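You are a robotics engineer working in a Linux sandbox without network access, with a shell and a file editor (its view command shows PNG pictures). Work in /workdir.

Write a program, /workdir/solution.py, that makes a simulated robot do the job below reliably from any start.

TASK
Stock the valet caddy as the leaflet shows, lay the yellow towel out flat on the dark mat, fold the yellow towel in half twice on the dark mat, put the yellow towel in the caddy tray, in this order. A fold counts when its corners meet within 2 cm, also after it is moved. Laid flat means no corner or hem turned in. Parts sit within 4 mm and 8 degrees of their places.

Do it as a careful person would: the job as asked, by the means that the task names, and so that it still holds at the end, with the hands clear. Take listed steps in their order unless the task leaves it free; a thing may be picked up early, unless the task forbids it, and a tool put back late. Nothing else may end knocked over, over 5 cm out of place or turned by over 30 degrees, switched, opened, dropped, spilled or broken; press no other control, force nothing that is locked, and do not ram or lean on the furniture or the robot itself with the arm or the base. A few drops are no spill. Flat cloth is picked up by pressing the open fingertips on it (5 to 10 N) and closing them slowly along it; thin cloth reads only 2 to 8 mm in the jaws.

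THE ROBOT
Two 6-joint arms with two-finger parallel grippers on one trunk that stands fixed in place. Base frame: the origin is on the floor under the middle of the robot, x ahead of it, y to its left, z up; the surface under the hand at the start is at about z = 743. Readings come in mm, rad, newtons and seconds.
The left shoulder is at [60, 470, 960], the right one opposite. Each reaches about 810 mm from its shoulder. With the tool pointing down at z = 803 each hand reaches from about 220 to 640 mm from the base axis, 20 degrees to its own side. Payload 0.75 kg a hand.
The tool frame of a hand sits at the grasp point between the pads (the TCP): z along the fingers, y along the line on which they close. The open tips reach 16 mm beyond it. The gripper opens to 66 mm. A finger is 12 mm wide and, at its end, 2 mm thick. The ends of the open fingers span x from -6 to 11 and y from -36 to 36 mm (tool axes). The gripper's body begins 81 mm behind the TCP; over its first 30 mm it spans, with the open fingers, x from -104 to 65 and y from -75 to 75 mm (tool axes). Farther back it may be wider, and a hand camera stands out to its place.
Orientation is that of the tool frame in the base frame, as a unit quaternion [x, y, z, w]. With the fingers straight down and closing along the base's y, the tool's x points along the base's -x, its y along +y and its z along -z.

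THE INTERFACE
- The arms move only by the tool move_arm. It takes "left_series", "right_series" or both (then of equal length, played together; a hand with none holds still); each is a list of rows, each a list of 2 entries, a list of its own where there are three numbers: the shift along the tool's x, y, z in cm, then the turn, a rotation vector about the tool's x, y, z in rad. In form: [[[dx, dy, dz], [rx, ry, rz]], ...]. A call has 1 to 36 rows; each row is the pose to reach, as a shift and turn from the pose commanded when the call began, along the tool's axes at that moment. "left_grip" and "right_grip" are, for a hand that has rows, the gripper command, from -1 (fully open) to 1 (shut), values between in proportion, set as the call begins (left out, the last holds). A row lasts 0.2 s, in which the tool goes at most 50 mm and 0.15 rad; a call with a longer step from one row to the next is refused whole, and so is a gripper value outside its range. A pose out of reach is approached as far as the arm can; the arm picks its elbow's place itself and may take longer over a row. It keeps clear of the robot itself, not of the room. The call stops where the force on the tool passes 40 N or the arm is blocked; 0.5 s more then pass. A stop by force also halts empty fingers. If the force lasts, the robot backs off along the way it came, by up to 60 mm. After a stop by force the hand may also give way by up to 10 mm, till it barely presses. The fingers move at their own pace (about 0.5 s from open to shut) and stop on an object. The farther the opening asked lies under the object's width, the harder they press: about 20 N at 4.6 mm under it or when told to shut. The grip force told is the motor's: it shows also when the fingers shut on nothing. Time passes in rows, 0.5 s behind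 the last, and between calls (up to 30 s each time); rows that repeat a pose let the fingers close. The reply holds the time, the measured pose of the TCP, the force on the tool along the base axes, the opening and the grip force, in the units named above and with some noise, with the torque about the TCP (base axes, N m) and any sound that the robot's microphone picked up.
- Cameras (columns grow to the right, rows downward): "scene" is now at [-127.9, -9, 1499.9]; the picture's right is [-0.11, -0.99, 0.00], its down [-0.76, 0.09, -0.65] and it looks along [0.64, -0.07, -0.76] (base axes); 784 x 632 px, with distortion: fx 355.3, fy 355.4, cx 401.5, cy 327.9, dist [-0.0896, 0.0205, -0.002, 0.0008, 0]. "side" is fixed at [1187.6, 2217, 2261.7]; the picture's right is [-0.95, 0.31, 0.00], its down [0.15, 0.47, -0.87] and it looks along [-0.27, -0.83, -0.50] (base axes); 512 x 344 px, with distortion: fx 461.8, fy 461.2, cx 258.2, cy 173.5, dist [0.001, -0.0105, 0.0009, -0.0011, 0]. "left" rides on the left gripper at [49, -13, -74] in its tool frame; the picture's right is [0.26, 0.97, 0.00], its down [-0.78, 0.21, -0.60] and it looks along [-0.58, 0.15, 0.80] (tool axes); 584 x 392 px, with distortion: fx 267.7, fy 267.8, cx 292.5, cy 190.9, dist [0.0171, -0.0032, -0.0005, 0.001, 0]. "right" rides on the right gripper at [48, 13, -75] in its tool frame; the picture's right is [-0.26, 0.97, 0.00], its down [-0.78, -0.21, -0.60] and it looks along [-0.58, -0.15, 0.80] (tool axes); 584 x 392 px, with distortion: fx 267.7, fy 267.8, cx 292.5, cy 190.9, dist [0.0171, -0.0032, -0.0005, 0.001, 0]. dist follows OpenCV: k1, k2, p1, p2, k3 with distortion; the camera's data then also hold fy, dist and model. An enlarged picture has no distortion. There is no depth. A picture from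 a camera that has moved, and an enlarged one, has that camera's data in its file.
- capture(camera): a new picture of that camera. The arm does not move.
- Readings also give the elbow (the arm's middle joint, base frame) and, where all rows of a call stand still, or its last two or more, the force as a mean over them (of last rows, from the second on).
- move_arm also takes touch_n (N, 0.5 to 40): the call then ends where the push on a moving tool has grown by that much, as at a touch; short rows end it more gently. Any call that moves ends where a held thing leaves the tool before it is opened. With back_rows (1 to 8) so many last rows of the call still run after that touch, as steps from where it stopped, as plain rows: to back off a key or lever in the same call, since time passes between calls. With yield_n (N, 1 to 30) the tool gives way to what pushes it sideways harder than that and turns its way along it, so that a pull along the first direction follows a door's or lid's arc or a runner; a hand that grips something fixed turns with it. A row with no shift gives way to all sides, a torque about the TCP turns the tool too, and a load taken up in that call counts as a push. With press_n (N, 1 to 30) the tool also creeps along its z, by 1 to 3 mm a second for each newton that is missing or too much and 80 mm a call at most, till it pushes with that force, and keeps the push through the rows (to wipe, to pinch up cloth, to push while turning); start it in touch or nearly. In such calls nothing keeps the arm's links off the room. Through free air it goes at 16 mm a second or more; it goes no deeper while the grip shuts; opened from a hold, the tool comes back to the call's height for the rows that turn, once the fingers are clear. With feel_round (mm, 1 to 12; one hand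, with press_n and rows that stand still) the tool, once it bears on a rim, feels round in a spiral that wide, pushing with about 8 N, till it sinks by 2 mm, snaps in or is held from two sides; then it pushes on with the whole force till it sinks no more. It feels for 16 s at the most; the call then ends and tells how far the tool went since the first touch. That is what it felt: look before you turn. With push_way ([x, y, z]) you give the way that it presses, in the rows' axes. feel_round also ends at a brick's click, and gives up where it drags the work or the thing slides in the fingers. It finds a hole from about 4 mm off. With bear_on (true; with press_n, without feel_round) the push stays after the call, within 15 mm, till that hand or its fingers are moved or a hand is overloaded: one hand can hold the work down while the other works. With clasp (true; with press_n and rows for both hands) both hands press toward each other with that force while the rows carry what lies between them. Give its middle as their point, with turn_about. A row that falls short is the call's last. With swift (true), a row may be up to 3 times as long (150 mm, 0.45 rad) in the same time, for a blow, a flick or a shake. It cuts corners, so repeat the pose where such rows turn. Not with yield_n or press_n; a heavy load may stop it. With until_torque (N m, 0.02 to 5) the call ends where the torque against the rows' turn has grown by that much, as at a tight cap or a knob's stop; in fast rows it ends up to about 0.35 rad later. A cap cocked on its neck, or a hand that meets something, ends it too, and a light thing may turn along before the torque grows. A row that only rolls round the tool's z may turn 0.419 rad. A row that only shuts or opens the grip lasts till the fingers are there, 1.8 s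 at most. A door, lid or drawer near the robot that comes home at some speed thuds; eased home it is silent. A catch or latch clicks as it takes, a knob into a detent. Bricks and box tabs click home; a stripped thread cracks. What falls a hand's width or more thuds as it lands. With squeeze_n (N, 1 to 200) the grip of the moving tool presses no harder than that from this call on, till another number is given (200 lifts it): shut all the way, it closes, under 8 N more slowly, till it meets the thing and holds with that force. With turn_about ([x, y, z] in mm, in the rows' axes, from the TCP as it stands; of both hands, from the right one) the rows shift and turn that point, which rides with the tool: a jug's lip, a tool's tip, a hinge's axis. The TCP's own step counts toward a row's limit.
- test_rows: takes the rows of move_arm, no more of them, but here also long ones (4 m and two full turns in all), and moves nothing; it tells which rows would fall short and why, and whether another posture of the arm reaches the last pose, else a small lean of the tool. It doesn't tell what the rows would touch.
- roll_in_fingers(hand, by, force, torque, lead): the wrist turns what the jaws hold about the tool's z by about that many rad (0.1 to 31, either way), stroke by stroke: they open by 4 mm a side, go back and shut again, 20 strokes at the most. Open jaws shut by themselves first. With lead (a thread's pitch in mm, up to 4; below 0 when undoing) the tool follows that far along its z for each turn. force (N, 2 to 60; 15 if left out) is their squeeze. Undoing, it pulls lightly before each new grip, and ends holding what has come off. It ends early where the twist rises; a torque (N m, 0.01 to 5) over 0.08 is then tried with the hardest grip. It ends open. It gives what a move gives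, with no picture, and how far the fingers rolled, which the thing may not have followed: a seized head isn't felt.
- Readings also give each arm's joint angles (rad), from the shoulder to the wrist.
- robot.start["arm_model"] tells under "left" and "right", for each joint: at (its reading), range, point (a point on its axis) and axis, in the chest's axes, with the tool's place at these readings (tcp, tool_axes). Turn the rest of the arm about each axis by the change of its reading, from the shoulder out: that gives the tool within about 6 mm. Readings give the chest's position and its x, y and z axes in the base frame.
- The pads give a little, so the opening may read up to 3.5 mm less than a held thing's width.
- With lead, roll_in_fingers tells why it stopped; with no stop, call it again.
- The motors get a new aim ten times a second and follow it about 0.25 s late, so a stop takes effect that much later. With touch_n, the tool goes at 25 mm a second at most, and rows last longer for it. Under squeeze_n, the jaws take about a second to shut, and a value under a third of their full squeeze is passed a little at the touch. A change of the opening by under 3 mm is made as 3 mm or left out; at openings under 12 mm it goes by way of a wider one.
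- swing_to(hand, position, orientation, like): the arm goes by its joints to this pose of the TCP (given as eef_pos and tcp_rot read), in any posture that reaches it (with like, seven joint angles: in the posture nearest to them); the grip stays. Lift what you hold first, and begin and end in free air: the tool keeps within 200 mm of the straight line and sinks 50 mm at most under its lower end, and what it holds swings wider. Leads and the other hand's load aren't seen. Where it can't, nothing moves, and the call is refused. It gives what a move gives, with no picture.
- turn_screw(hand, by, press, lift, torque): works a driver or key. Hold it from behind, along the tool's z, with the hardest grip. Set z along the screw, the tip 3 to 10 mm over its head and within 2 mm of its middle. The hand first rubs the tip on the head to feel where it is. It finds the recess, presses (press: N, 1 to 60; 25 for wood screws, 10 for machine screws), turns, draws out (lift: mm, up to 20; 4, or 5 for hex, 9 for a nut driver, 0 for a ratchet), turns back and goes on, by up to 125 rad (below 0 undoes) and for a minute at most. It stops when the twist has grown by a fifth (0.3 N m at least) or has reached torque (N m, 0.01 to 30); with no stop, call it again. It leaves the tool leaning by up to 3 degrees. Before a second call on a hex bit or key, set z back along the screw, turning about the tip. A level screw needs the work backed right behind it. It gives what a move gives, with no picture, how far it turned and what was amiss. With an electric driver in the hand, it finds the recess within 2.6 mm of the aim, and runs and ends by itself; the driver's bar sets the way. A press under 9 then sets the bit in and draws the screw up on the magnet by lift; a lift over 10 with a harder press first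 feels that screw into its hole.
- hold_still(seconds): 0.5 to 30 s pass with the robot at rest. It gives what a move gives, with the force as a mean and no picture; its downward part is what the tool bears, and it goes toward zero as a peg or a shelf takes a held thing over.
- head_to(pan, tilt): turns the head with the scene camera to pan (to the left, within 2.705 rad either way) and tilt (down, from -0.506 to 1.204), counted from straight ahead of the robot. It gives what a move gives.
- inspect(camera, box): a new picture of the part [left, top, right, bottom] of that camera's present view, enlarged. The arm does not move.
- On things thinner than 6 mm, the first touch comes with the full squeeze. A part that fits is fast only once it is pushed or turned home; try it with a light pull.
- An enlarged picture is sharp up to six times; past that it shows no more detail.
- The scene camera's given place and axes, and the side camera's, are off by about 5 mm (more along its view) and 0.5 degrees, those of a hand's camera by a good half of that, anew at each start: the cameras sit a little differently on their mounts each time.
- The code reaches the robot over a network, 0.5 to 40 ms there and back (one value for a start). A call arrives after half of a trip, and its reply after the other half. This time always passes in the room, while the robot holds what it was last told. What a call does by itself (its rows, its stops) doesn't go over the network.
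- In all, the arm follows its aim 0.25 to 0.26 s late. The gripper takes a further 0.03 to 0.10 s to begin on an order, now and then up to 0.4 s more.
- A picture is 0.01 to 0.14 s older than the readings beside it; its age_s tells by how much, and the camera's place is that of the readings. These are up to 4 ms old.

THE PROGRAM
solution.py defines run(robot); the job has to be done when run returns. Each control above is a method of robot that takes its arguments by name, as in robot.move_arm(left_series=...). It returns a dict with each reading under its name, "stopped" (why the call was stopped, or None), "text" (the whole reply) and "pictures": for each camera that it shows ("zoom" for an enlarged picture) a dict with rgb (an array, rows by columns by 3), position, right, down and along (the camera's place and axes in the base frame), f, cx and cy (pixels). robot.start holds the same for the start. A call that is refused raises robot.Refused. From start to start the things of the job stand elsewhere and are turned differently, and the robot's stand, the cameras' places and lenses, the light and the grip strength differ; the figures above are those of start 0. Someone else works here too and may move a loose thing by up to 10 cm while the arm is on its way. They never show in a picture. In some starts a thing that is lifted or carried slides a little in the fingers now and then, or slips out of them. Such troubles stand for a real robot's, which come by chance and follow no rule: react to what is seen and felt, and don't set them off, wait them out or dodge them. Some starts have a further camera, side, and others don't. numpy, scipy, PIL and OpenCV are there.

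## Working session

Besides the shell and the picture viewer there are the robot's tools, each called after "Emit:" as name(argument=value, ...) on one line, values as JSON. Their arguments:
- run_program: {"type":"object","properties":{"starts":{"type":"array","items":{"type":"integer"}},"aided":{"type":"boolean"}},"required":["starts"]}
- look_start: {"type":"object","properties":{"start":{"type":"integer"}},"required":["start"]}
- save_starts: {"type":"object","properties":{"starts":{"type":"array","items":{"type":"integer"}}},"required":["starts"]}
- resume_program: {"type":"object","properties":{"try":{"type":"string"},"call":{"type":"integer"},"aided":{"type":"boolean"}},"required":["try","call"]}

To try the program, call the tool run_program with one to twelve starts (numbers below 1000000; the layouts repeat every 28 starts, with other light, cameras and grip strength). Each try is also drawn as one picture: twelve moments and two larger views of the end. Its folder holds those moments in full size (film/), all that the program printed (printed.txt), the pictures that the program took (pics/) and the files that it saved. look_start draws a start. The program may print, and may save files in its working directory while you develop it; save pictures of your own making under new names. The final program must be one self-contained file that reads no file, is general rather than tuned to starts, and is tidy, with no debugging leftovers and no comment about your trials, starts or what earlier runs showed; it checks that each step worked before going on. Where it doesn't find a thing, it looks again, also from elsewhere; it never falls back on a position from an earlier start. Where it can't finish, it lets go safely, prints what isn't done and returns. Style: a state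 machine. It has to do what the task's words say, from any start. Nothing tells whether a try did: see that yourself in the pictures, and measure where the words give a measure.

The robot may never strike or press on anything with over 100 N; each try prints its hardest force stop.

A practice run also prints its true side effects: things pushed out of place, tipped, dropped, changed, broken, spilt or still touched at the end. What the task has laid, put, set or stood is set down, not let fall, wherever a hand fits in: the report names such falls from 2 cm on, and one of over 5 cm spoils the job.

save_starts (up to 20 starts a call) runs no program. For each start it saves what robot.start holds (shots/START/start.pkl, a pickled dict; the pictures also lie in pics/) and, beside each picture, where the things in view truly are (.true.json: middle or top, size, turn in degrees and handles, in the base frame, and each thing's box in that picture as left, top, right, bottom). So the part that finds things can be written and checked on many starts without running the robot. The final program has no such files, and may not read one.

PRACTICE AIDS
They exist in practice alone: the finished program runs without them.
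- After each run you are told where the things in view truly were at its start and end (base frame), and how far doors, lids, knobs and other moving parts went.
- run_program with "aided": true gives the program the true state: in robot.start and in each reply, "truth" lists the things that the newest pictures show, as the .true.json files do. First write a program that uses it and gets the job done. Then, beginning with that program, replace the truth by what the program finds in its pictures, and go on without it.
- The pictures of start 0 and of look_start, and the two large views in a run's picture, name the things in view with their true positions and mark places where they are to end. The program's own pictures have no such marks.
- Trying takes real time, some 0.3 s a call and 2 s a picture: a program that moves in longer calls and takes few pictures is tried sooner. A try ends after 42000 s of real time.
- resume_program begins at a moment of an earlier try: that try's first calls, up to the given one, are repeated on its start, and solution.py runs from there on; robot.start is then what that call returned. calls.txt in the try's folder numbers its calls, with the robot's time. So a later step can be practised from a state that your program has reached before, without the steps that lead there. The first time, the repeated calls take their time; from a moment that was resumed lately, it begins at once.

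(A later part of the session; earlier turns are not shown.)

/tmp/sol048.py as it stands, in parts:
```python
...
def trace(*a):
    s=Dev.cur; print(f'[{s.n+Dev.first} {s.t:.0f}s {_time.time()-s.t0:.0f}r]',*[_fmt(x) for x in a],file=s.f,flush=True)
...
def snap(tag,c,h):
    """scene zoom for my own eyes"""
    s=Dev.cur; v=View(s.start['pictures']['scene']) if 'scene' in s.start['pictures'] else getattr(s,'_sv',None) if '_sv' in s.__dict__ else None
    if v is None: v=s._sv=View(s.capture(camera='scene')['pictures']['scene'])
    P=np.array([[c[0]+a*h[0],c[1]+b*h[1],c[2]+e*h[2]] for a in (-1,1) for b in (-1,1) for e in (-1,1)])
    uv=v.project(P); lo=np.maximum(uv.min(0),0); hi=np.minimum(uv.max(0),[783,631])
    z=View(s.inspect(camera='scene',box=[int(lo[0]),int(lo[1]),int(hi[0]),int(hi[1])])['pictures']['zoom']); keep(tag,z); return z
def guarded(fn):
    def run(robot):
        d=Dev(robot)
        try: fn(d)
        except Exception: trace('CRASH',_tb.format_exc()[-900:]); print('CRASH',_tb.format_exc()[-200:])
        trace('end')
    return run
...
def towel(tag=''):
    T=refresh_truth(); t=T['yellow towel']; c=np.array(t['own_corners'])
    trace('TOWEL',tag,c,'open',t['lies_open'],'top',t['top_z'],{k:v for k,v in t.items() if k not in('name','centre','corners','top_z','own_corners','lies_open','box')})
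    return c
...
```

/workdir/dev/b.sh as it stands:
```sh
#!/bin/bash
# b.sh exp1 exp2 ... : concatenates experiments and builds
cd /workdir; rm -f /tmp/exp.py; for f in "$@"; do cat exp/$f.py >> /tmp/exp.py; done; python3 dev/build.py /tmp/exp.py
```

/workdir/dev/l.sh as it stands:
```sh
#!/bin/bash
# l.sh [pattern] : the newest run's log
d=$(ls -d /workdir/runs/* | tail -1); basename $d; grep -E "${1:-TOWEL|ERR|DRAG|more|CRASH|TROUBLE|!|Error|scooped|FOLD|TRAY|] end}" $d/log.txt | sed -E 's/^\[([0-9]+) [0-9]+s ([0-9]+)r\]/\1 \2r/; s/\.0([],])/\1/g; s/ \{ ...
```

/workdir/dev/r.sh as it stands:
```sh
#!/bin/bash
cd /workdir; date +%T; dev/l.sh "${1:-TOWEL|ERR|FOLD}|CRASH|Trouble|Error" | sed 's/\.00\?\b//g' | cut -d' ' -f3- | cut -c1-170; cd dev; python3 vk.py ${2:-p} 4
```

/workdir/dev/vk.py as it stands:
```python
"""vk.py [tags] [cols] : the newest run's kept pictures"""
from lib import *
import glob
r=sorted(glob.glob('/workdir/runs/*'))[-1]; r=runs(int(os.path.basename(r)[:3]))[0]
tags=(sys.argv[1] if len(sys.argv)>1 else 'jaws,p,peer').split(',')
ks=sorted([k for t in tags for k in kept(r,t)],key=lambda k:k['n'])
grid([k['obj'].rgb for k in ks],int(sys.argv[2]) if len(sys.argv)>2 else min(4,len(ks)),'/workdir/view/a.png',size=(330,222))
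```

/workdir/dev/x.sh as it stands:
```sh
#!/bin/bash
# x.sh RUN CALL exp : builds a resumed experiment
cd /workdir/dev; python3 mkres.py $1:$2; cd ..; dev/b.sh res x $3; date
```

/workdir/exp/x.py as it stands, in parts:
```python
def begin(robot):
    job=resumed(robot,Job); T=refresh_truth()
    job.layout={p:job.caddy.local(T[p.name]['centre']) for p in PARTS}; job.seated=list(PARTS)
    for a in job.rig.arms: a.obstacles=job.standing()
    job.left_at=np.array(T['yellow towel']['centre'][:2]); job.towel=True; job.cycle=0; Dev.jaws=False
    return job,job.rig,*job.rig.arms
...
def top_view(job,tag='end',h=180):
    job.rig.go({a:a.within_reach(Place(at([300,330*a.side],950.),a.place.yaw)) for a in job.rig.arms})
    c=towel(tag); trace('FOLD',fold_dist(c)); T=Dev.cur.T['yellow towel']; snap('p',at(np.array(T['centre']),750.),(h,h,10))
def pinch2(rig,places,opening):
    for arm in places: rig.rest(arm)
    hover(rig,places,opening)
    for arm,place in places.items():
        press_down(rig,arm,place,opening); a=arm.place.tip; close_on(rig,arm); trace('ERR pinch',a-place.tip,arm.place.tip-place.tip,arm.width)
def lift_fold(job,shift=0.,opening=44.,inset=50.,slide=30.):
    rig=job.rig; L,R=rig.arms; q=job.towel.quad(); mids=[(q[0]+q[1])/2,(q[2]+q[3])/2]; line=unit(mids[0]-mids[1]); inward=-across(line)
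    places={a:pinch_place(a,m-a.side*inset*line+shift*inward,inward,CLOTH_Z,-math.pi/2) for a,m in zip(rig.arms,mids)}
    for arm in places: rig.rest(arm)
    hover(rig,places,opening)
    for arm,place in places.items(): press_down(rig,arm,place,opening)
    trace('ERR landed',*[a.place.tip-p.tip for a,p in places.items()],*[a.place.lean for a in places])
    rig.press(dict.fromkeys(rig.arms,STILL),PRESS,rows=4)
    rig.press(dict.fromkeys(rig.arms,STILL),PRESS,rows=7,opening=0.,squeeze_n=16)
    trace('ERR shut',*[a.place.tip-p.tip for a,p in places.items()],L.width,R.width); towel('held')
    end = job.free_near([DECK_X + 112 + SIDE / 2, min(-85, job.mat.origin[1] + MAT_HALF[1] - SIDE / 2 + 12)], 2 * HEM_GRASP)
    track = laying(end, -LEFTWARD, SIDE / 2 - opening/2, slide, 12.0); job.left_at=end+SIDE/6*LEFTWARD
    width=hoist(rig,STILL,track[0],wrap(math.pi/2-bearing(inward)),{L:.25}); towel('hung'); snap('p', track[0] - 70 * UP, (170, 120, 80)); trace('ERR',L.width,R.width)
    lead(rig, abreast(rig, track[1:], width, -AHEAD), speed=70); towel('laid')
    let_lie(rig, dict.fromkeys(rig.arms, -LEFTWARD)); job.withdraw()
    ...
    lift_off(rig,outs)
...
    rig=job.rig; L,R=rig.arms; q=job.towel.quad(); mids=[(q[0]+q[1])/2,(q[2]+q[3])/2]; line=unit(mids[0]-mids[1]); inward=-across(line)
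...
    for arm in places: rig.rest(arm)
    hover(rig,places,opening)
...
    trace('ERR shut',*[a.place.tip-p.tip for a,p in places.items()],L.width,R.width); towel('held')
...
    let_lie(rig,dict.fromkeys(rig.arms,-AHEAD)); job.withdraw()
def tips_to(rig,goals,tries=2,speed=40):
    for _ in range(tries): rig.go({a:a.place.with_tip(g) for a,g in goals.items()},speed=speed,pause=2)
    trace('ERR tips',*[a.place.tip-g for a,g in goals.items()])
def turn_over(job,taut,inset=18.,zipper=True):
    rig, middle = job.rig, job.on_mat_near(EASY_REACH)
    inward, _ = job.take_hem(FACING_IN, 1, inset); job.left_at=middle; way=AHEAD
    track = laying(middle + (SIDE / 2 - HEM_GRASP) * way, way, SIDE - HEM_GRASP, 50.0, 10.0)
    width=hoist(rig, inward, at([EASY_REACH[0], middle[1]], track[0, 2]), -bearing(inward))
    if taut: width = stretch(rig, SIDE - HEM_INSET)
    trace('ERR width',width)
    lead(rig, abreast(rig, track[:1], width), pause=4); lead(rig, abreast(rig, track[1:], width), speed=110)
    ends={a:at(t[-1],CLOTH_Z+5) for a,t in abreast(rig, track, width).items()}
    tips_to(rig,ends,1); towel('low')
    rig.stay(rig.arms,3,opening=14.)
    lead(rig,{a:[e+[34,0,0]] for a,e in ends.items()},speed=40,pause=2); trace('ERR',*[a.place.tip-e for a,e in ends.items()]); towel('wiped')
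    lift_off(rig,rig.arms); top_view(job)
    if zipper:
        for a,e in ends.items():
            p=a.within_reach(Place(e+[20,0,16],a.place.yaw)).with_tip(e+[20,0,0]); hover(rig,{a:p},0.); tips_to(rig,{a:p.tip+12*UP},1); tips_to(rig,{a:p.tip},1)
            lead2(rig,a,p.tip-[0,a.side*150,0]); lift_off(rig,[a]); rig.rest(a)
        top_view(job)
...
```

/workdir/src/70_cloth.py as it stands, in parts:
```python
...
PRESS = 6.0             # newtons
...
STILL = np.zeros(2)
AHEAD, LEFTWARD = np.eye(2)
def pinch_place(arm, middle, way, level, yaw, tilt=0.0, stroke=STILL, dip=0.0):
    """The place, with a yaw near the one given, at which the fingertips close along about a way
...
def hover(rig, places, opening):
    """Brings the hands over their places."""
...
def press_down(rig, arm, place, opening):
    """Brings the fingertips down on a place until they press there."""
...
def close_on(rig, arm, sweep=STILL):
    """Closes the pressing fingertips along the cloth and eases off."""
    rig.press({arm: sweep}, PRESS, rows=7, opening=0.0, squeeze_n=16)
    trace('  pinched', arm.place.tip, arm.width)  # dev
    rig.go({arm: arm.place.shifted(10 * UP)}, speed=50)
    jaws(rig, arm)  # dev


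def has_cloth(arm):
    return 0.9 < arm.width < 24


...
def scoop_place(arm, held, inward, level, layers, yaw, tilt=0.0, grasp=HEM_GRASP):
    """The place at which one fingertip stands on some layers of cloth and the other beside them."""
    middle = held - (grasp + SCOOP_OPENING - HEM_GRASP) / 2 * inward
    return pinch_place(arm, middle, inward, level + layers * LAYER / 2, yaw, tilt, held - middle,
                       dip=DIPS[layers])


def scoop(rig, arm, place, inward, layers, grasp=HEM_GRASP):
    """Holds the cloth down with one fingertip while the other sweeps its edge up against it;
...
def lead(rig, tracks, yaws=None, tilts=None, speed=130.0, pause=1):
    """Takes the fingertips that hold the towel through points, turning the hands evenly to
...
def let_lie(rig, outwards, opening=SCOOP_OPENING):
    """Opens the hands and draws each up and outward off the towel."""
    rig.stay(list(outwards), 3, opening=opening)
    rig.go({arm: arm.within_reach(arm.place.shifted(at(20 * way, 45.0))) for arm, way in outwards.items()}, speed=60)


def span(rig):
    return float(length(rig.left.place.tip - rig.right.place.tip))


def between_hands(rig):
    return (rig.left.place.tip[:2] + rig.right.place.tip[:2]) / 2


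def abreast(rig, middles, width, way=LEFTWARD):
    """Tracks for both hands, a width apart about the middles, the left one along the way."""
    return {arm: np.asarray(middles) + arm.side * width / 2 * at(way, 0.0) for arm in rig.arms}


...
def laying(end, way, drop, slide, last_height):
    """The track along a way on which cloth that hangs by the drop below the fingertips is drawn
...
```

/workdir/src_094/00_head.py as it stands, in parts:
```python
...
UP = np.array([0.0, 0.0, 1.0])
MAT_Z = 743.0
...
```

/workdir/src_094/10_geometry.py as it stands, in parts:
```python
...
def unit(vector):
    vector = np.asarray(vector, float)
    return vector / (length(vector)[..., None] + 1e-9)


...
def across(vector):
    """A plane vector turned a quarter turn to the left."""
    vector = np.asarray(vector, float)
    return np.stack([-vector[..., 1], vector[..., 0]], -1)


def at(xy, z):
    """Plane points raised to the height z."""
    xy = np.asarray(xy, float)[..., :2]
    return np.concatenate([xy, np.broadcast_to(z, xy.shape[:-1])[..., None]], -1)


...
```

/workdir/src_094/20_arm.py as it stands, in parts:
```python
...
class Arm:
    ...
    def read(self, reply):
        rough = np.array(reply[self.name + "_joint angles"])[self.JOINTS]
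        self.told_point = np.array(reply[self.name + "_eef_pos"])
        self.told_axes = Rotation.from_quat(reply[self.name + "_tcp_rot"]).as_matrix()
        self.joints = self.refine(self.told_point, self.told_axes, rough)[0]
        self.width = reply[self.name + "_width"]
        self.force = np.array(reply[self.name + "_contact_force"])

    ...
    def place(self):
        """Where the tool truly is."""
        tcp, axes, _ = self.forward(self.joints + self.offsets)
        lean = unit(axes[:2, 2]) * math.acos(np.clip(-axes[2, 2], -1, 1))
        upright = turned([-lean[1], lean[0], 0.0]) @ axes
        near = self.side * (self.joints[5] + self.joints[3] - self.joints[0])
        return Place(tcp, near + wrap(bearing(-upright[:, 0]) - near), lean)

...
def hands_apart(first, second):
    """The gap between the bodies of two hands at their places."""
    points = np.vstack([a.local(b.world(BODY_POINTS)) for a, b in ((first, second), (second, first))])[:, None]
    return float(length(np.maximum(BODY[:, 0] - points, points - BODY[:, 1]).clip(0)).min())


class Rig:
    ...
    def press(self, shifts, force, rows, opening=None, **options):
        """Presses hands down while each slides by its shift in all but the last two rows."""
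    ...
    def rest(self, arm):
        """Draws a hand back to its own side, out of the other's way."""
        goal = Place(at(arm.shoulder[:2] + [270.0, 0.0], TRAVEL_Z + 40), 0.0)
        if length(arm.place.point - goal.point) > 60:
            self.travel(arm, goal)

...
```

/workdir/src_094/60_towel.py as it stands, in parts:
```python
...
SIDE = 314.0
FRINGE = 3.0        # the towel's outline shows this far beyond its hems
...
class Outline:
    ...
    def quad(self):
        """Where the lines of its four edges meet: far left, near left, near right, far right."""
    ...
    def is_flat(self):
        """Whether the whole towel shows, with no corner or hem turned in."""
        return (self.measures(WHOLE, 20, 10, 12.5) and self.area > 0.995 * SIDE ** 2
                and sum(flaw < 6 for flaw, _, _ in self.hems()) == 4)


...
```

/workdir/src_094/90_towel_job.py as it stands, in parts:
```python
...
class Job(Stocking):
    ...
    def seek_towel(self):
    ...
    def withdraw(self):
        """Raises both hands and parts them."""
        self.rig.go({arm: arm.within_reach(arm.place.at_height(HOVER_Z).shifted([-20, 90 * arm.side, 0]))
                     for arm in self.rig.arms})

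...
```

View /workdir/view/a.png

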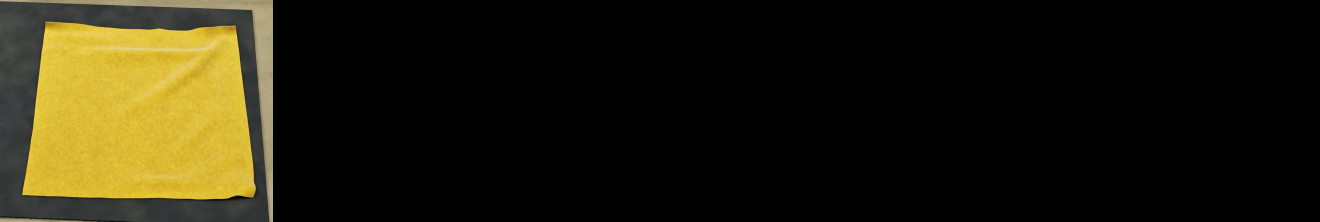

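```bash
cd /workdir; python3 - <<'E'
s=open('exp/x.py').read()
a=s.index('def lift_fold2('); b=s.index('def tips_to(')
s=s[:a]+'''def skimming(end,way,drop,last,slide=0.):
    curve=[(-45-slide,drop+45),(-45-slide,drop+14),(45,drop-14),(0.7*drop,0.66*drop),(0.92*drop,0.33*drop),(drop,last)]
    return np.array([at(end+(run-drop)*way,MAT_Z+h) for run,h in curve])
def lift_fold2(job,mode,opening=44.,slide=0.,grasp=26.,low=18.):
    rig=job.rig; L,R=rig.arms; q=job.towel.quad(); mids=[(q[0]+q[1])/2,(q[2]+q[3])/2]; line=unit(mids[0]-mids[1]); inward=-across(line)
    places={L:scoop_place(L,mids[0]-(FRINGE+grasp)*line,-line,MAT_Z,2,0.,grasp=grasp),R:pinch_place(R,mids[1]+14*line,inward,MAT_Z+3,-math.pi/2,.3)}; tilts={R:-.3}
    trace('ERR apart',hands_apart(*places.values()),*mids)
    for arm in places: rig.rest(arm)
    hover(rig,places,opening)
    press_down(rig,R,places[R],opening); scoop(rig,L,places[L],-line,2,grasp); rig.press({R:STILL},PRESS,rows=4); close_on(rig,R)
    trace('ERR shut',*[a.place.tip-p.tip for a,p in places.items()],L.width,R.width); towel('held')
    end=np.array([335.,between_hands(rig)[1]]); track=skimming(end,-AHEAD,142.,14.,slide); width=span(rig); job.left_at=end+60*AHEAD
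    def both(tr):
        t=abreast(rig,tr,width); t[R][:,2]-=low*(t[R][:,2]-MAT_Z).clip(0,142)/142; return t
    lead(rig,both([at(between_hands(rig),track[0,2]),track[0]]),tilts=tilts,speed=100,pause=3); towel('hung'); snap('p',track[0]-70*UP,(60,120,90)); trace('ERR',L.place.tip,R.place.tip)
    lead(rig,both(track[1:3]),tilts=tilts,speed=70); towel('skim'); trace('ERR',L.place.tip)
    lead(rig,both(track[3:]),tilts=tilts,speed=70); towel('laid'); trace('ERR',L.place.tip)
    let_lie(rig,dict.fromkeys(rig.arms,-AHEAD)); job.withdraw()
'''+s[b:]
open('exp/x.py','w').write(s)
E
cat > exp/x7.py <<'E'
def main(robot):
    job,rig,L,R=begin(robot); job.seek_towel()
    turn_over(job,False,55.,False); job.seek_towel().is_flat()
    lift_fold(job); top_view(job); job.seek_towel(); lift_fold2(job,'scoop'); top_view(job,h=110)
run=guarded(main)
E
dev/x.sh 094_start230 456 x7
```

```text
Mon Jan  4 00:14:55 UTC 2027
```

Emit:
resume_program(try="094_start230", call=456, aided=true)

```text
start 230: the program ran to its end; ended at 748 s after 10 calls; force stops 0; side effects: none; picture: runs/103_start230/film.png
truly, at the start (base frame, mm): valet caddy middle [467.0, -399.0, 760.0], turned -69.0 degrees; glass cleaner bottle middle [425.0, 508.0, 800.0], turned -137.0 degrees; wax bottle middle [380.0, 303.0, 800.0], turned -114.0 degrees; wheel cleaner bottle middle [337.0, 534.0, 800.0], turned 111.0 degrees; touch-up paint stick middle [298.0, 329.0, 782.0], turned 84.0 degrees; lacquer stick middle [251.0, 454.0, 782.0], turned -164.0 degrees; door seal stick middle [250.0, 288.0, 782.0], turned 157.0 degrees; lock oil stick middle [332.0, 416.0, 782.0], turned 85.0 degrees; yellow towel middle [593.0, 409.0, 760.0], its own corners [[589.0, 421.0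, 743.0], [666.0, 361.0, 750.0], [615.0, 404.0, 771.0], [452.0, 466.0, 741.0]], 27% lying open; dark mat top [435.0, 40.0, 743.0], turned -90.0 degrees; caddy tray top [411.0, -420.0, 744.0], turned -69.0 degrees; valet leaflet middle [758.0, -6.0, 873.0], turned -88.0 degrees
truly, at the end (base frame, mm): valet caddy middle [467.0, -399.0, 760.0], turned -69.0 degrees; glass cleaner bottle middle [562.0, -290.0, 808.0], turned -54.0 degrees; wax bottle middle [585.0, -354.0, 808.0], turned 159.0 degrees; wheel cleaner bottle middle [609.0, -419.0, 808.0], turned 43.0 degrees; touch-up paint stick middle [503.0, -303.0, 790.0], turned 38.0 degrees; lacquer stick middle [521.0, -351.0, 790.0], turned 162.0 degrees; door seal stick middle [540.0, -400.0, 790.0], turned 164.0 degrees; lock oil stick middle [557.0, -446.0, 790.0], turned 32.0 degrees; yellow towel middle [428.0, 14.0, 744.0], its own corners [[580.0, 174.0, 749.0], [582.0, -135.0, 757.0], [275.0, -144.0, 744.0], [265.0, 168.0, 744.0]], 98% lying open; dark mat top [435.0, 40.0, 743.0], turned -90.0 degrees; caddy tray top [411.0, -420.0, 744.0], turned -69.0 degrees
CRASH ne 424, in move
    self._keep_apart(ways)
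    ~~~~~~~~~~~~~~~~^^^^^^
  File "solution.py", line 418, in _keep_apart
    raise Trouble("the hands would meet")
<run_path>.Trouble: the hands would meet
```

```bash
cd /workdir; dev/r.sh
```

```text
00:15:52
103_start230
CRASH , line 1537, in hover
  raise Trouble("the hands would meet")
hands would meetTraceback (most recent call last):
  File "/workdir/dev/vk.py", line 7, in <module>
    grid([k['obj'].rgb for k in ks],int(sys.argv[2]) if len(sys.argv)>2 else min(4,len(ks)),'/workdir/view/a.png',size=(330,222))
    ~~~~^^^^^^^^^^^^^^^^^^^^^^^^^^^^^^^^^^^^^^^^^^^^^^^^^^^^^^^^^^^^^^^^^^^^^^^^^^^^^^^^^^^^^^^^^^^^^^^^^^^^^^^^^^^^^^^^^^^^^^^^^
  File "/workdir/dev/common.py", line 29, in grid
    cv2.imwrite(path,np.vstack([np.hstack(out[i:i+cols]) for i in range(0,len(out),cols)])[:,:,::-1])
                     ~~~~~~~~~^^^^^^^^^^^^^^^^^^^^^^^^^^^^^^^^^^^^^^^^^^^^^^^^^^^^^^^^^^^^
    return _nx.concatenate(arrs, 0, dtype=dtype, casting=casting)
           ~~~~~~~~~~~~~~~^^^^^^^^^^^^^^^^^^^^^^^^^^^^^^^^^^^^^^^
ValueError: need at least one array to concatenate
```

View /workdir/view/a.png

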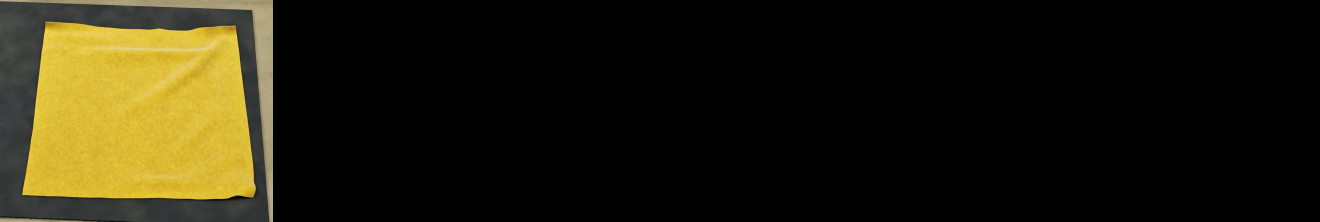

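```bash
cd /workdir; sed -i 's/job.take_hem(FACING_IN, 1, inset)/job.take_hem([math.pi\/2]*2, 1, inset)/' exp/x.py
dev/x.sh 094_start230 456 x7
```

```text
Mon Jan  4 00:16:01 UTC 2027
```

Emit:
resume_program(try="094_start230", call=456, aided=true)

```text
start 230: the program ran to its end; ended at 855 s after 66 calls; force stops 0; side effects: valet towel is still touched; picture: runs/104_start230/film.png
truly, at the start (base frame, mm): valet caddy middle [467.0, -399.0, 760.0], turned -69.0 degrees; glass cleaner bottle middle [425.0, 508.0, 800.0], turned -137.0 degrees; wax bottle middle [380.0, 303.0, 800.0], turned -114.0 degrees; wheel cleaner bottle middle [337.0, 534.0, 800.0], turned 111.0 degrees; touch-up paint stick middle [298.0, 329.0, 782.0], turned 84.0 degrees; lacquer stick middle [251.0, 454.0, 782.0], turned -164.0 degrees; door seal stick middle [250.0, 288.0, 782.0], turned 157.0 degrees; lock oil stick middle [332.0, 416.0, 782.0], turned 85.0 degrees; yellow towel middle [593.0, 409.0, 760.0], its own corners [[589.0, 421.0, 743.0], [666.0, 361.0, 750.0], [615.0, 404.0, 771.0], [452.0, 466.0, 741.0]], 27% lying open; dark mat top [435.0, 40.0, 743.0], turned -90.0 degrees; caddy tray top [411.0, -420.0, 744.0], turned -69.0 degrees; valet leaflet middle [758.0, -6.0, 873.0], turned -88.0 degrees
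truly, at the end (base frame, mm): valet caddy middle [467.0, -399.0, 760.0], turned -69.0 degrees; glass cleaner bottle middle [562.0, -290.0, 808.0], turned -54.0 degrees; wax bottle middle [585.0, -354.0, 808.0], turned 159.0 degrees; wheel cleaner bottle middle [609.0, -419.0, 808.0], turned 43.0 degrees; touch-up paint stick middle [503.0, -303.0, 790.0], turned 38.0 degrees; lacquer stick middle [521.0, -351.0, 790.0], turned 162.0 degrees; door seal stick middle [540.0, -400.0, 790.0], turned 164.0 degrees; lock oil stick middle [557.0, -446.0, 790.0], turned 32.0 degrees; yellow towel middle [422.0, -22.0, 805.0], its own corners [[290.0, 88.0, 744.0], [403.0, -132.0, 774.0], [411.0, -139.0, 768.0], [559.0, 78.0, 750.0]], 41% lying open; dark mat top [435.0, 40.0, 743.0], turned -90.0 degrees; caddy tray top [411.0, -420.0, 744.0], turned -69.0 degrees; valet leaflet middle [758.0, -6.0, 873.0], turned -88.0 degrees
CRASH ^^^^^^^^^^^^^^^^^^^^^^^^^^^^^^^^^^^^^^^^^^^
  File "solution.py", line 1672, in lead
    raise Trouble("the towel slipped out of the fingers")
<run_path>.Trouble: the towel slipped out of the fingers
```

```bash
cd /workdir; dev/r.sh
```

```text
00:20:21
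104_start230
ERR width 217.43
ERR tips [-1.3,0.32,-3.68] [1.79,0.93,3.59]
TOWEL low [[267,176,744],[269,-135,744],[566,-139,756],[527,149,745]] open 0.93 top 768
ERR [33.5,-1,-0.6] [34,-0.5,1.5]
TOWEL wiped [[267,176,744],[269,-135,744],[579,-137,745],[585,168,747]] open 0.98 top 754
TOWEL end [[267,176,744],[269,-135,744],[578,-137,745],[583,168,751]] open 0.98 top 754
FOLD [311,441,316,309,436,305]
ERR landed [2.45,-1.89,0.53] [0.45,0.79,0.9] [0.01,-0] [0,-0]
ERR shut [1.16,-4.09,0.44] [0.85,1.81,0.84] 0 2.20
TOWEL held [[272,176,744],[287,-134,746],[559,-143,745],[580,167,751]] open 0.93 top 760
CRASH Traceback (most recent call last):
  width=hoist(rig,STILL,track[0],wrap(math.pi/2-bearing(inward)),{L:.25}); towel('hung'); snap('p', track[0] - 70 * UP, (170, 120, 80)); trace('ERR',L.width,R.width)
  raise Trouble("the towel slipped out of the fingers")
towel slipped out of the fingers
```

View /workdir/view/a.png

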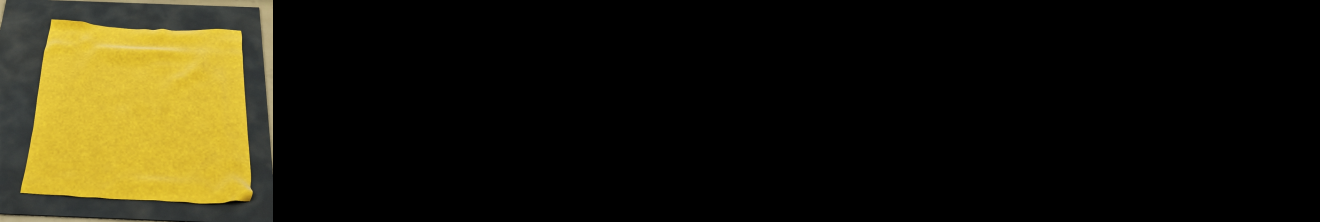

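```bash
cd /workdir; python3 - <<'E'
s=open('exp/x.py').read()
a=s.index("    for arm,place in places.items(): press_down(rig,arm,place,opening)\n    trace('ERR landed'"); b=s.index("    trace('ERR shut'")
s=s[:a]+'''    for arm,place in places.items():
        for o,f in ((54.,8.),(44.,9.),(62.,10.)):
            press_down(rig,arm,place,o); a=arm.place.tip; rig.press({arm:STILL},f,rows=4)
            rig.press({arm:STILL},f,rows=7,opening=0.,squeeze_n=16); trace('ERR pinch',o,a-place.tip,arm.place.tip-place.tip,arm.width,arm.force); towel('pinch')
            if has_cloth(arm): break
'''+s[b:]
s=s.replace("track = laying(end, -LEFTWARD, SIDE / 2 - opening/2, slide, 12.0)","track = skimming(end, -LEFTWARD, SIDE / 2 - 26, 12.0,-30)")
open('exp/x.py','w').write(s)
E
cat > exp/x7.py <<'E'
def main(robot):
    job,rig,L,R=begin(robot); job.seek_towel()
    lift_fold(job); top_view(job); job.seek_towel(); lift_fold2(job,'scoop'); top_view(job,h=110)
run=guarded(main)
E
dev/x.sh 094_start230 456 x7
```

```text
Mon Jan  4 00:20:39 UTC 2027
```

Emit:
resume_program(try="094_start230", call=456, aided=true)

```text
start 230: the program ran to its end; ended at 848 s after 70 calls; force stops 0; side effects: valet towel is still touched; picture: runs/105_start230/film.png
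truly, at the start (base frame, mm): valet caddy middle [467.0, -399.0, 760.0], turned -69.0 degrees; glass cleaner bottle middle [425.0, 508.0, 800.0], turned -137.0 degrees; wax bottle middle [380.0, 303.0, 800.0], turned -114.0 degrees; wheel cleaner bottle middle [337.0, 534.0, 800.0], turned 111.0 degrees; touch-up paint stick middle [298.0, 329.0, 782.0], turned 84.0 degrees; lacquer stick middle [251.0, 454.0, 782.0], turned -164.0 degrees; door seal stick middle [250.0, 288.0, 782.0], turned 157.0 degrees; lock oil stick middle [332.0, 416.0, 782.0], turned 85.0 degrees; yellow towel middle [593.0, 409.0, 760.0], its own corners [[589.0, 421.0, 743.0], [666.0, 361.0, 750.0], [615.0, 404.0, 771.0], [452.0, 466.0, 741.0]], 27% lying open; dark mat top [435.0, 40.0, 743.0], turned -90.0 degrees; caddy tray top [411.0, -420.0, 744.0], turned -69.0 degrees; valet leaflet middle [758.0, -6.0, 873.0], turned -88.0 degrees
truly, at the end (base frame, mm): valet caddy middle [467.0, -399.0, 760.0], turned -69.0 degrees; glass cleaner bottle middle [562.0, -290.0, 808.0], turned -54.0 degrees; wax bottle middle [585.0, -354.0, 808.0], turned 159.0 degrees; wheel cleaner bottle middle [609.0, -419.0, 808.0], turned 43.0 degrees; touch-up paint stick middle [503.0, -303.0, 790.0], turned 38.0 degrees; lacquer stick middle [521.0, -351.0, 790.0], turned 162.0 degrees; door seal stick middle [540.0, -400.0, 790.0], turned 164.0 degrees; lock oil stick middle [557.0, -446.0, 790.0], turned 32.0 degrees; yellow towel middle [448.0, -40.0, 801.0], its own corners [[424.0, 62.0, 759.0], [498.0, 30.0, 753.0], [493.0, 7.0, 744.0], [475.0, 38.0, 744.0]], 17% lying open; dark mat top [435.0, 40.0, 743.0], turned -90.0 degrees; caddy tray top [411.0, -420.0, 744.0], turned -69.0 degrees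; valet leaflet middle [758.0, -6.0, 873.0], turned -88.0 degrees
CRASH ne 424, in move
    self._keep_apart(ways)
    ~~~~~~~~~~~~~~~~^^^^^^
  File "solution.py", line 418, in _keep_apart
    raise Trouble("the hands would meet")
<run_path>.Trouble: the hands would meet
```

```bash
cd /workdir; dev/r.sh
```

```text
00:26:41
105_start230
ERR pinch 54 [-1.59,0.75,0.35] [-1.7,-2.89,0.44] 2.20 [-5.9,3.5,10.4]
TOWEL pinch [[562,178,750],[583,-132,757],[275,-143,744],[283,170,744]] open 0.94 top 761
ERR pinch 54 [-0.14,-0.77,0.7] [0.1,0.34,0.9] 2.20 [-0.1,-0.8,10.9]
TOWEL pinch [[565,172,748],[555,-136,757],[307,-152,744],[281,161,744]] open 0.86 top 779
ERR shut [-1.7,-2.89,0.34] [0.1,0.34,0.9] 2.20 2.20
TOWEL held [[565,172,748],[555,-136,757],[307,-152,744],[281,161,744]] open 0.86 top 779
TOWEL hung [[288,64,770],[594,49,799],[598,30,790],[291,51,771]] open 0.09 top 938
ERR 2.20 2.20
TOWEL laid [[296,48,751],[602,17,750],[593,-25,744],[298,46,747]] open 0.41 top 803
TOWEL end [[295,48,751],[601,16,746],[593,-25,744],[298,46,747]] open 0.50 top 762
FOLD [308,307,5,42,304,303]
ERR apart 37.43 [453,41.9] [441.4,-118.8]
ERR shut [-2.1,-22.2,14.5] [5.4,0.1,6.4] 2.50 2.20
TOWEL held [[310,41,751],[590,17,756],[591,-20,744],[303,39,748]] open 0.45 top 775
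TOWEL hung [[476,64,818],[538,42,818],[506,26,771],[492,48,792]] open 0.13 top 943
ERR [523.7,8.4,932.6] [519.3,-106.4,902.3]
TOWEL skim [[423,62,758],[498,30,753],[493,7,744],[475,38,744]] open 0.17 top 878
ERR [428.8,10.9,863]
CRASH  line 2433, in run
  lead(rig,both(track[3:]),tilts=tilts,speed=70); towel('laid'); trace('ERR',L.place.tip)
  raise Trouble("the hands would meet")
hands would meet
```

View /workdir/view/a.png

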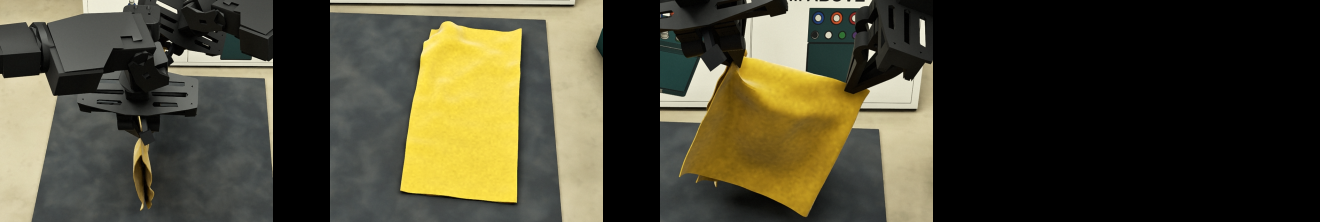

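```bash
cd /workdir; for v in 048 081; do echo "--- $v"; awk '/def fold_again/,/return State/' src_$v/90_towel_job.py | grep -v '# dev' | cut -c1-190; done; grep -n '^def ' exp/x_old.py | cut -c1-150
```

```text
--- 048
    def fold_again(self):
        """Lays the end that both hands reach on the other one."""
        near, far = self.own_arm, self.rig.other(self.own_arm)
        numbers = (NEAR_RIGHT, FAR_RIGHT) if near is self.rig.left else (NEAR_LEFT, FAR_LEFT)
        y = self.on_mat_near(EASY_REACH, SIDE / 2 + 20)[1]
        holds = {near: Hold(numbers[0], 0.0, tilt=0.65, inset=24.0, layers=2), far: Hold(numbers[1], 0.0, inset=18.0)}
        self.fold(holds, 2, y)
        self.shunned = self.left_at + SIDE / 4 * np.array([1, -near.side])
        if not self.towel.measures(HALF, 35, 35, 40):
            raise Trouble("the second fold is not even")
        self.smooth_corner(near, self.stack, MAT_Z + 4 * LAYER)
        self.seek_towel().measures(HALF, 35, 35, 35)
        return State.STOW
--- 081
    def fold_again(self):
        """Lays the near end of the folded towel on the far one."""
        left, right = self.rig.arms
        self.fold({right: Hold(NEAR_RIGHT, -math.pi / 2, tilt=-0.5, inset=28.0),
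                   left: Hold(NEAR_LEFT, math.pi / 2, tilt=-0.2, inset=24.0)}, 2, 80.0)
        self.shunned = self.left_at - SIDE / 4 * AHEAD
        if not self.towel.measures(HALF, 35, 35, 40):
            raise Trouble("the second fold is not even")
        return State.STOW
1:def begin(robot):
7:def VARIANT(job): return 0
8:def corners_now(tag=''): return towel(tag)
9:def peek(rig,arm,corner,outward,slant=0.6,tag='peer'):
13:def drag_spot(rig,arm,spot,shift,level,force=PRESS,way=None):
21:def scoop2(rig,arm,held,inward,layers,yaw,grasp=HEM_GRASP,step=None,tilt=0.):
27:def top_view(job,tag='end'):
30:def put_tips(rig,goals,tries=2,speed=30,**kw):
34:def release_pat(rig,ways,see=lambda t:None):
43:def take2(job,grasp,inset):
51:def fold1(job,G,inset,height,see=lambda t:None,xf=470.,extra=0.):
68:def fold2(job,arm,inset,ylim,see=lambda t:None,extra=0.,height=14.,tilt=0.,G=26.):
83:def press_turn(rig,arm,shift,lean,rows,opening,force=PRESS,**kw):
88:def tips(arm,inward):
90:def scoop3(rig,arm,held,inward,thick,yaw,widths,most=0.5,tilt=0.,squeeze=16):
99:def stow_corner(job,corner,outward,depth,quarter,slide=25.,last=16.,squeeze=16):
113:def rel(tag,yaw=0.):
116:def relay(job,numbers,grasp,slide,shift=0.,squeeze=16,tag=''):
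```

```bash
cd /workdir; sed -n 34,82p exp/x_old.py | cut -c1-260; ls runs/070_start* runs/075_start* | head -20
```

```text
def release_pat(rig,ways,see=lambda t:None):
    arms=list(ways); base={a:a.place.tip for a in arms}
    rig.stay(arms,2,opening=16.); see('opened')
    put_tips(rig,{a:base[a]+at(8*ways[a],12.) for a in arms},1,opening=44.)
    put_tips(rig,{a:base[a]+at(31*ways[a],10.) for a in arms},1); see('over')
    put_tips(rig,{a:base[a]+at(38*ways[a],-2.) for a in arms},1)
    for a in arms: land(rig,a)
    see('patted')
    lift_off(rig,arms)
def take2(job,grasp,inset):
    rig,off=job.rig,{}
    corners,inward=job.towel.hem(NEAR_LEFT,NEAR_RIGHT)
    for arm in rig.arms: rig.rest(arm)
    for arm,corner,other in zip(rig.arms,corners,corners[::-1]):
        held=corner+(FRINGE+grasp)*inward+inset*unit(other-corner)
        off[arm]=Frame(corner,bearing(inward)).local(scoop2(rig,arm,held,inward,1,arm.side*math.pi/2,grasp,step=0.95))
    return inward,off
def fold1(job,G,inset,height,see=lambda t:None,xf=470.,extra=0.):
    rig=job.rig; L,R=rig.arms
    inward,off=take2(job,G,inset); towel('held')
    F=Frame(between_hands(rig),bearing(inward)); side=across(inward); width=span(rig)-3
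    end=F.world([(xf-26-F.origin[0])/inward[0],0]); k=(157-G)/131
    P=lambda d,h: at(end-d*inward,MAT_Z+h)
    lead(rig,abreast(rig,[at(F.origin+10*inward,MAT_Z+70*k),P(207,135*k)],width,side),speed=90,pause=2); see('pulled')
    lead(rig,abreast(rig,[P(130,130*k),P(130-55*k,105*k),P(130-90*k,75*k)],width,side),speed=90,pause=3)
    goals={}
    for a in rig.arms:
        guess=end+26*inward+a.side*160*side; v=rig.look(a)
        c=Outline([v],guess,200).corner_near(guess,[-inward,-a.side*side]); trace('ERR corner',a.name,guess,c,off[a])
        goals[a]=at(c+(extra-off[a][0])*inward+off[a][1]*side,MAT_Z+height)
    ex=length(goals[L]-goals[R])-width; goals={a:g-at(ex/2*a.side*side,0.) for a,g in goals.items()}
    lead(rig,{a:[g+at(-12*inward,28.),g+4*UP] for a,g in goals.items()},speed=70,pause=2)
    put_tips(rig,goals); see('placed')
    return inward
def fold2(job,arm,inset,ylim,see=lambda t:None,extra=0.,height=14.,tilt=0.,G=26.):
    rig=job.rig; rig.rest(rig.other(arm))
    (A,o),inward=job.towel.hem(FAR_LEFT,NEAR_LEFT); side=across(inward)
    held=scoop2(rig,arm,A+(FRINGE+G)*inward-inset*side,inward,2,0.,G,tilt=tilt); off=Frame(A,bearing(inward)).local(held); see('held')
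    end=held+(SIDE-52)*inward
    if end[1]<ylim: end=end+(ylim-end[1])/inward[1]*inward
    P=lambda d,h: at(end-d*inward,MAT_Z+h); T={arm:tilt}
    lead(rig,{arm:[at(held+10*inward,MAT_Z+70),P(200,135)]},tilts=T,speed=90,pause=2); see('pulled')
    lead(rig,{arm:[P(130,130),P(75,105),P(40,75)]},tilts=T,speed=90,pause=3); see('look')
    guess=end+26*inward+inset*side; v=rig.look(arm); keep('p',v)
    c=Outline([v],guess,200).corner_near(guess,[-inward,-side]); trace('ERR corner',guess,c,off)
    g=at(c+(extra-off[0])*inward+off[1]*side,MAT_Z+height)
    lead(rig,{arm:[g+at(-12*inward,28.),g+4*UP]},tilts=T,speed=70,pause=2)
    put_tips(rig,{arm:g}); see('placed'); jaws(rig,arm)
    return inward,c
runs/070_start25:
calls.pkl
calls.txt
dbg
film
film.png
job.pkl
log.txt
pics
printed.txt
solution.py

runs/075_start25:
calls.pkl
calls.txt
dbg
film
film.png
job.pkl
log.txt
```

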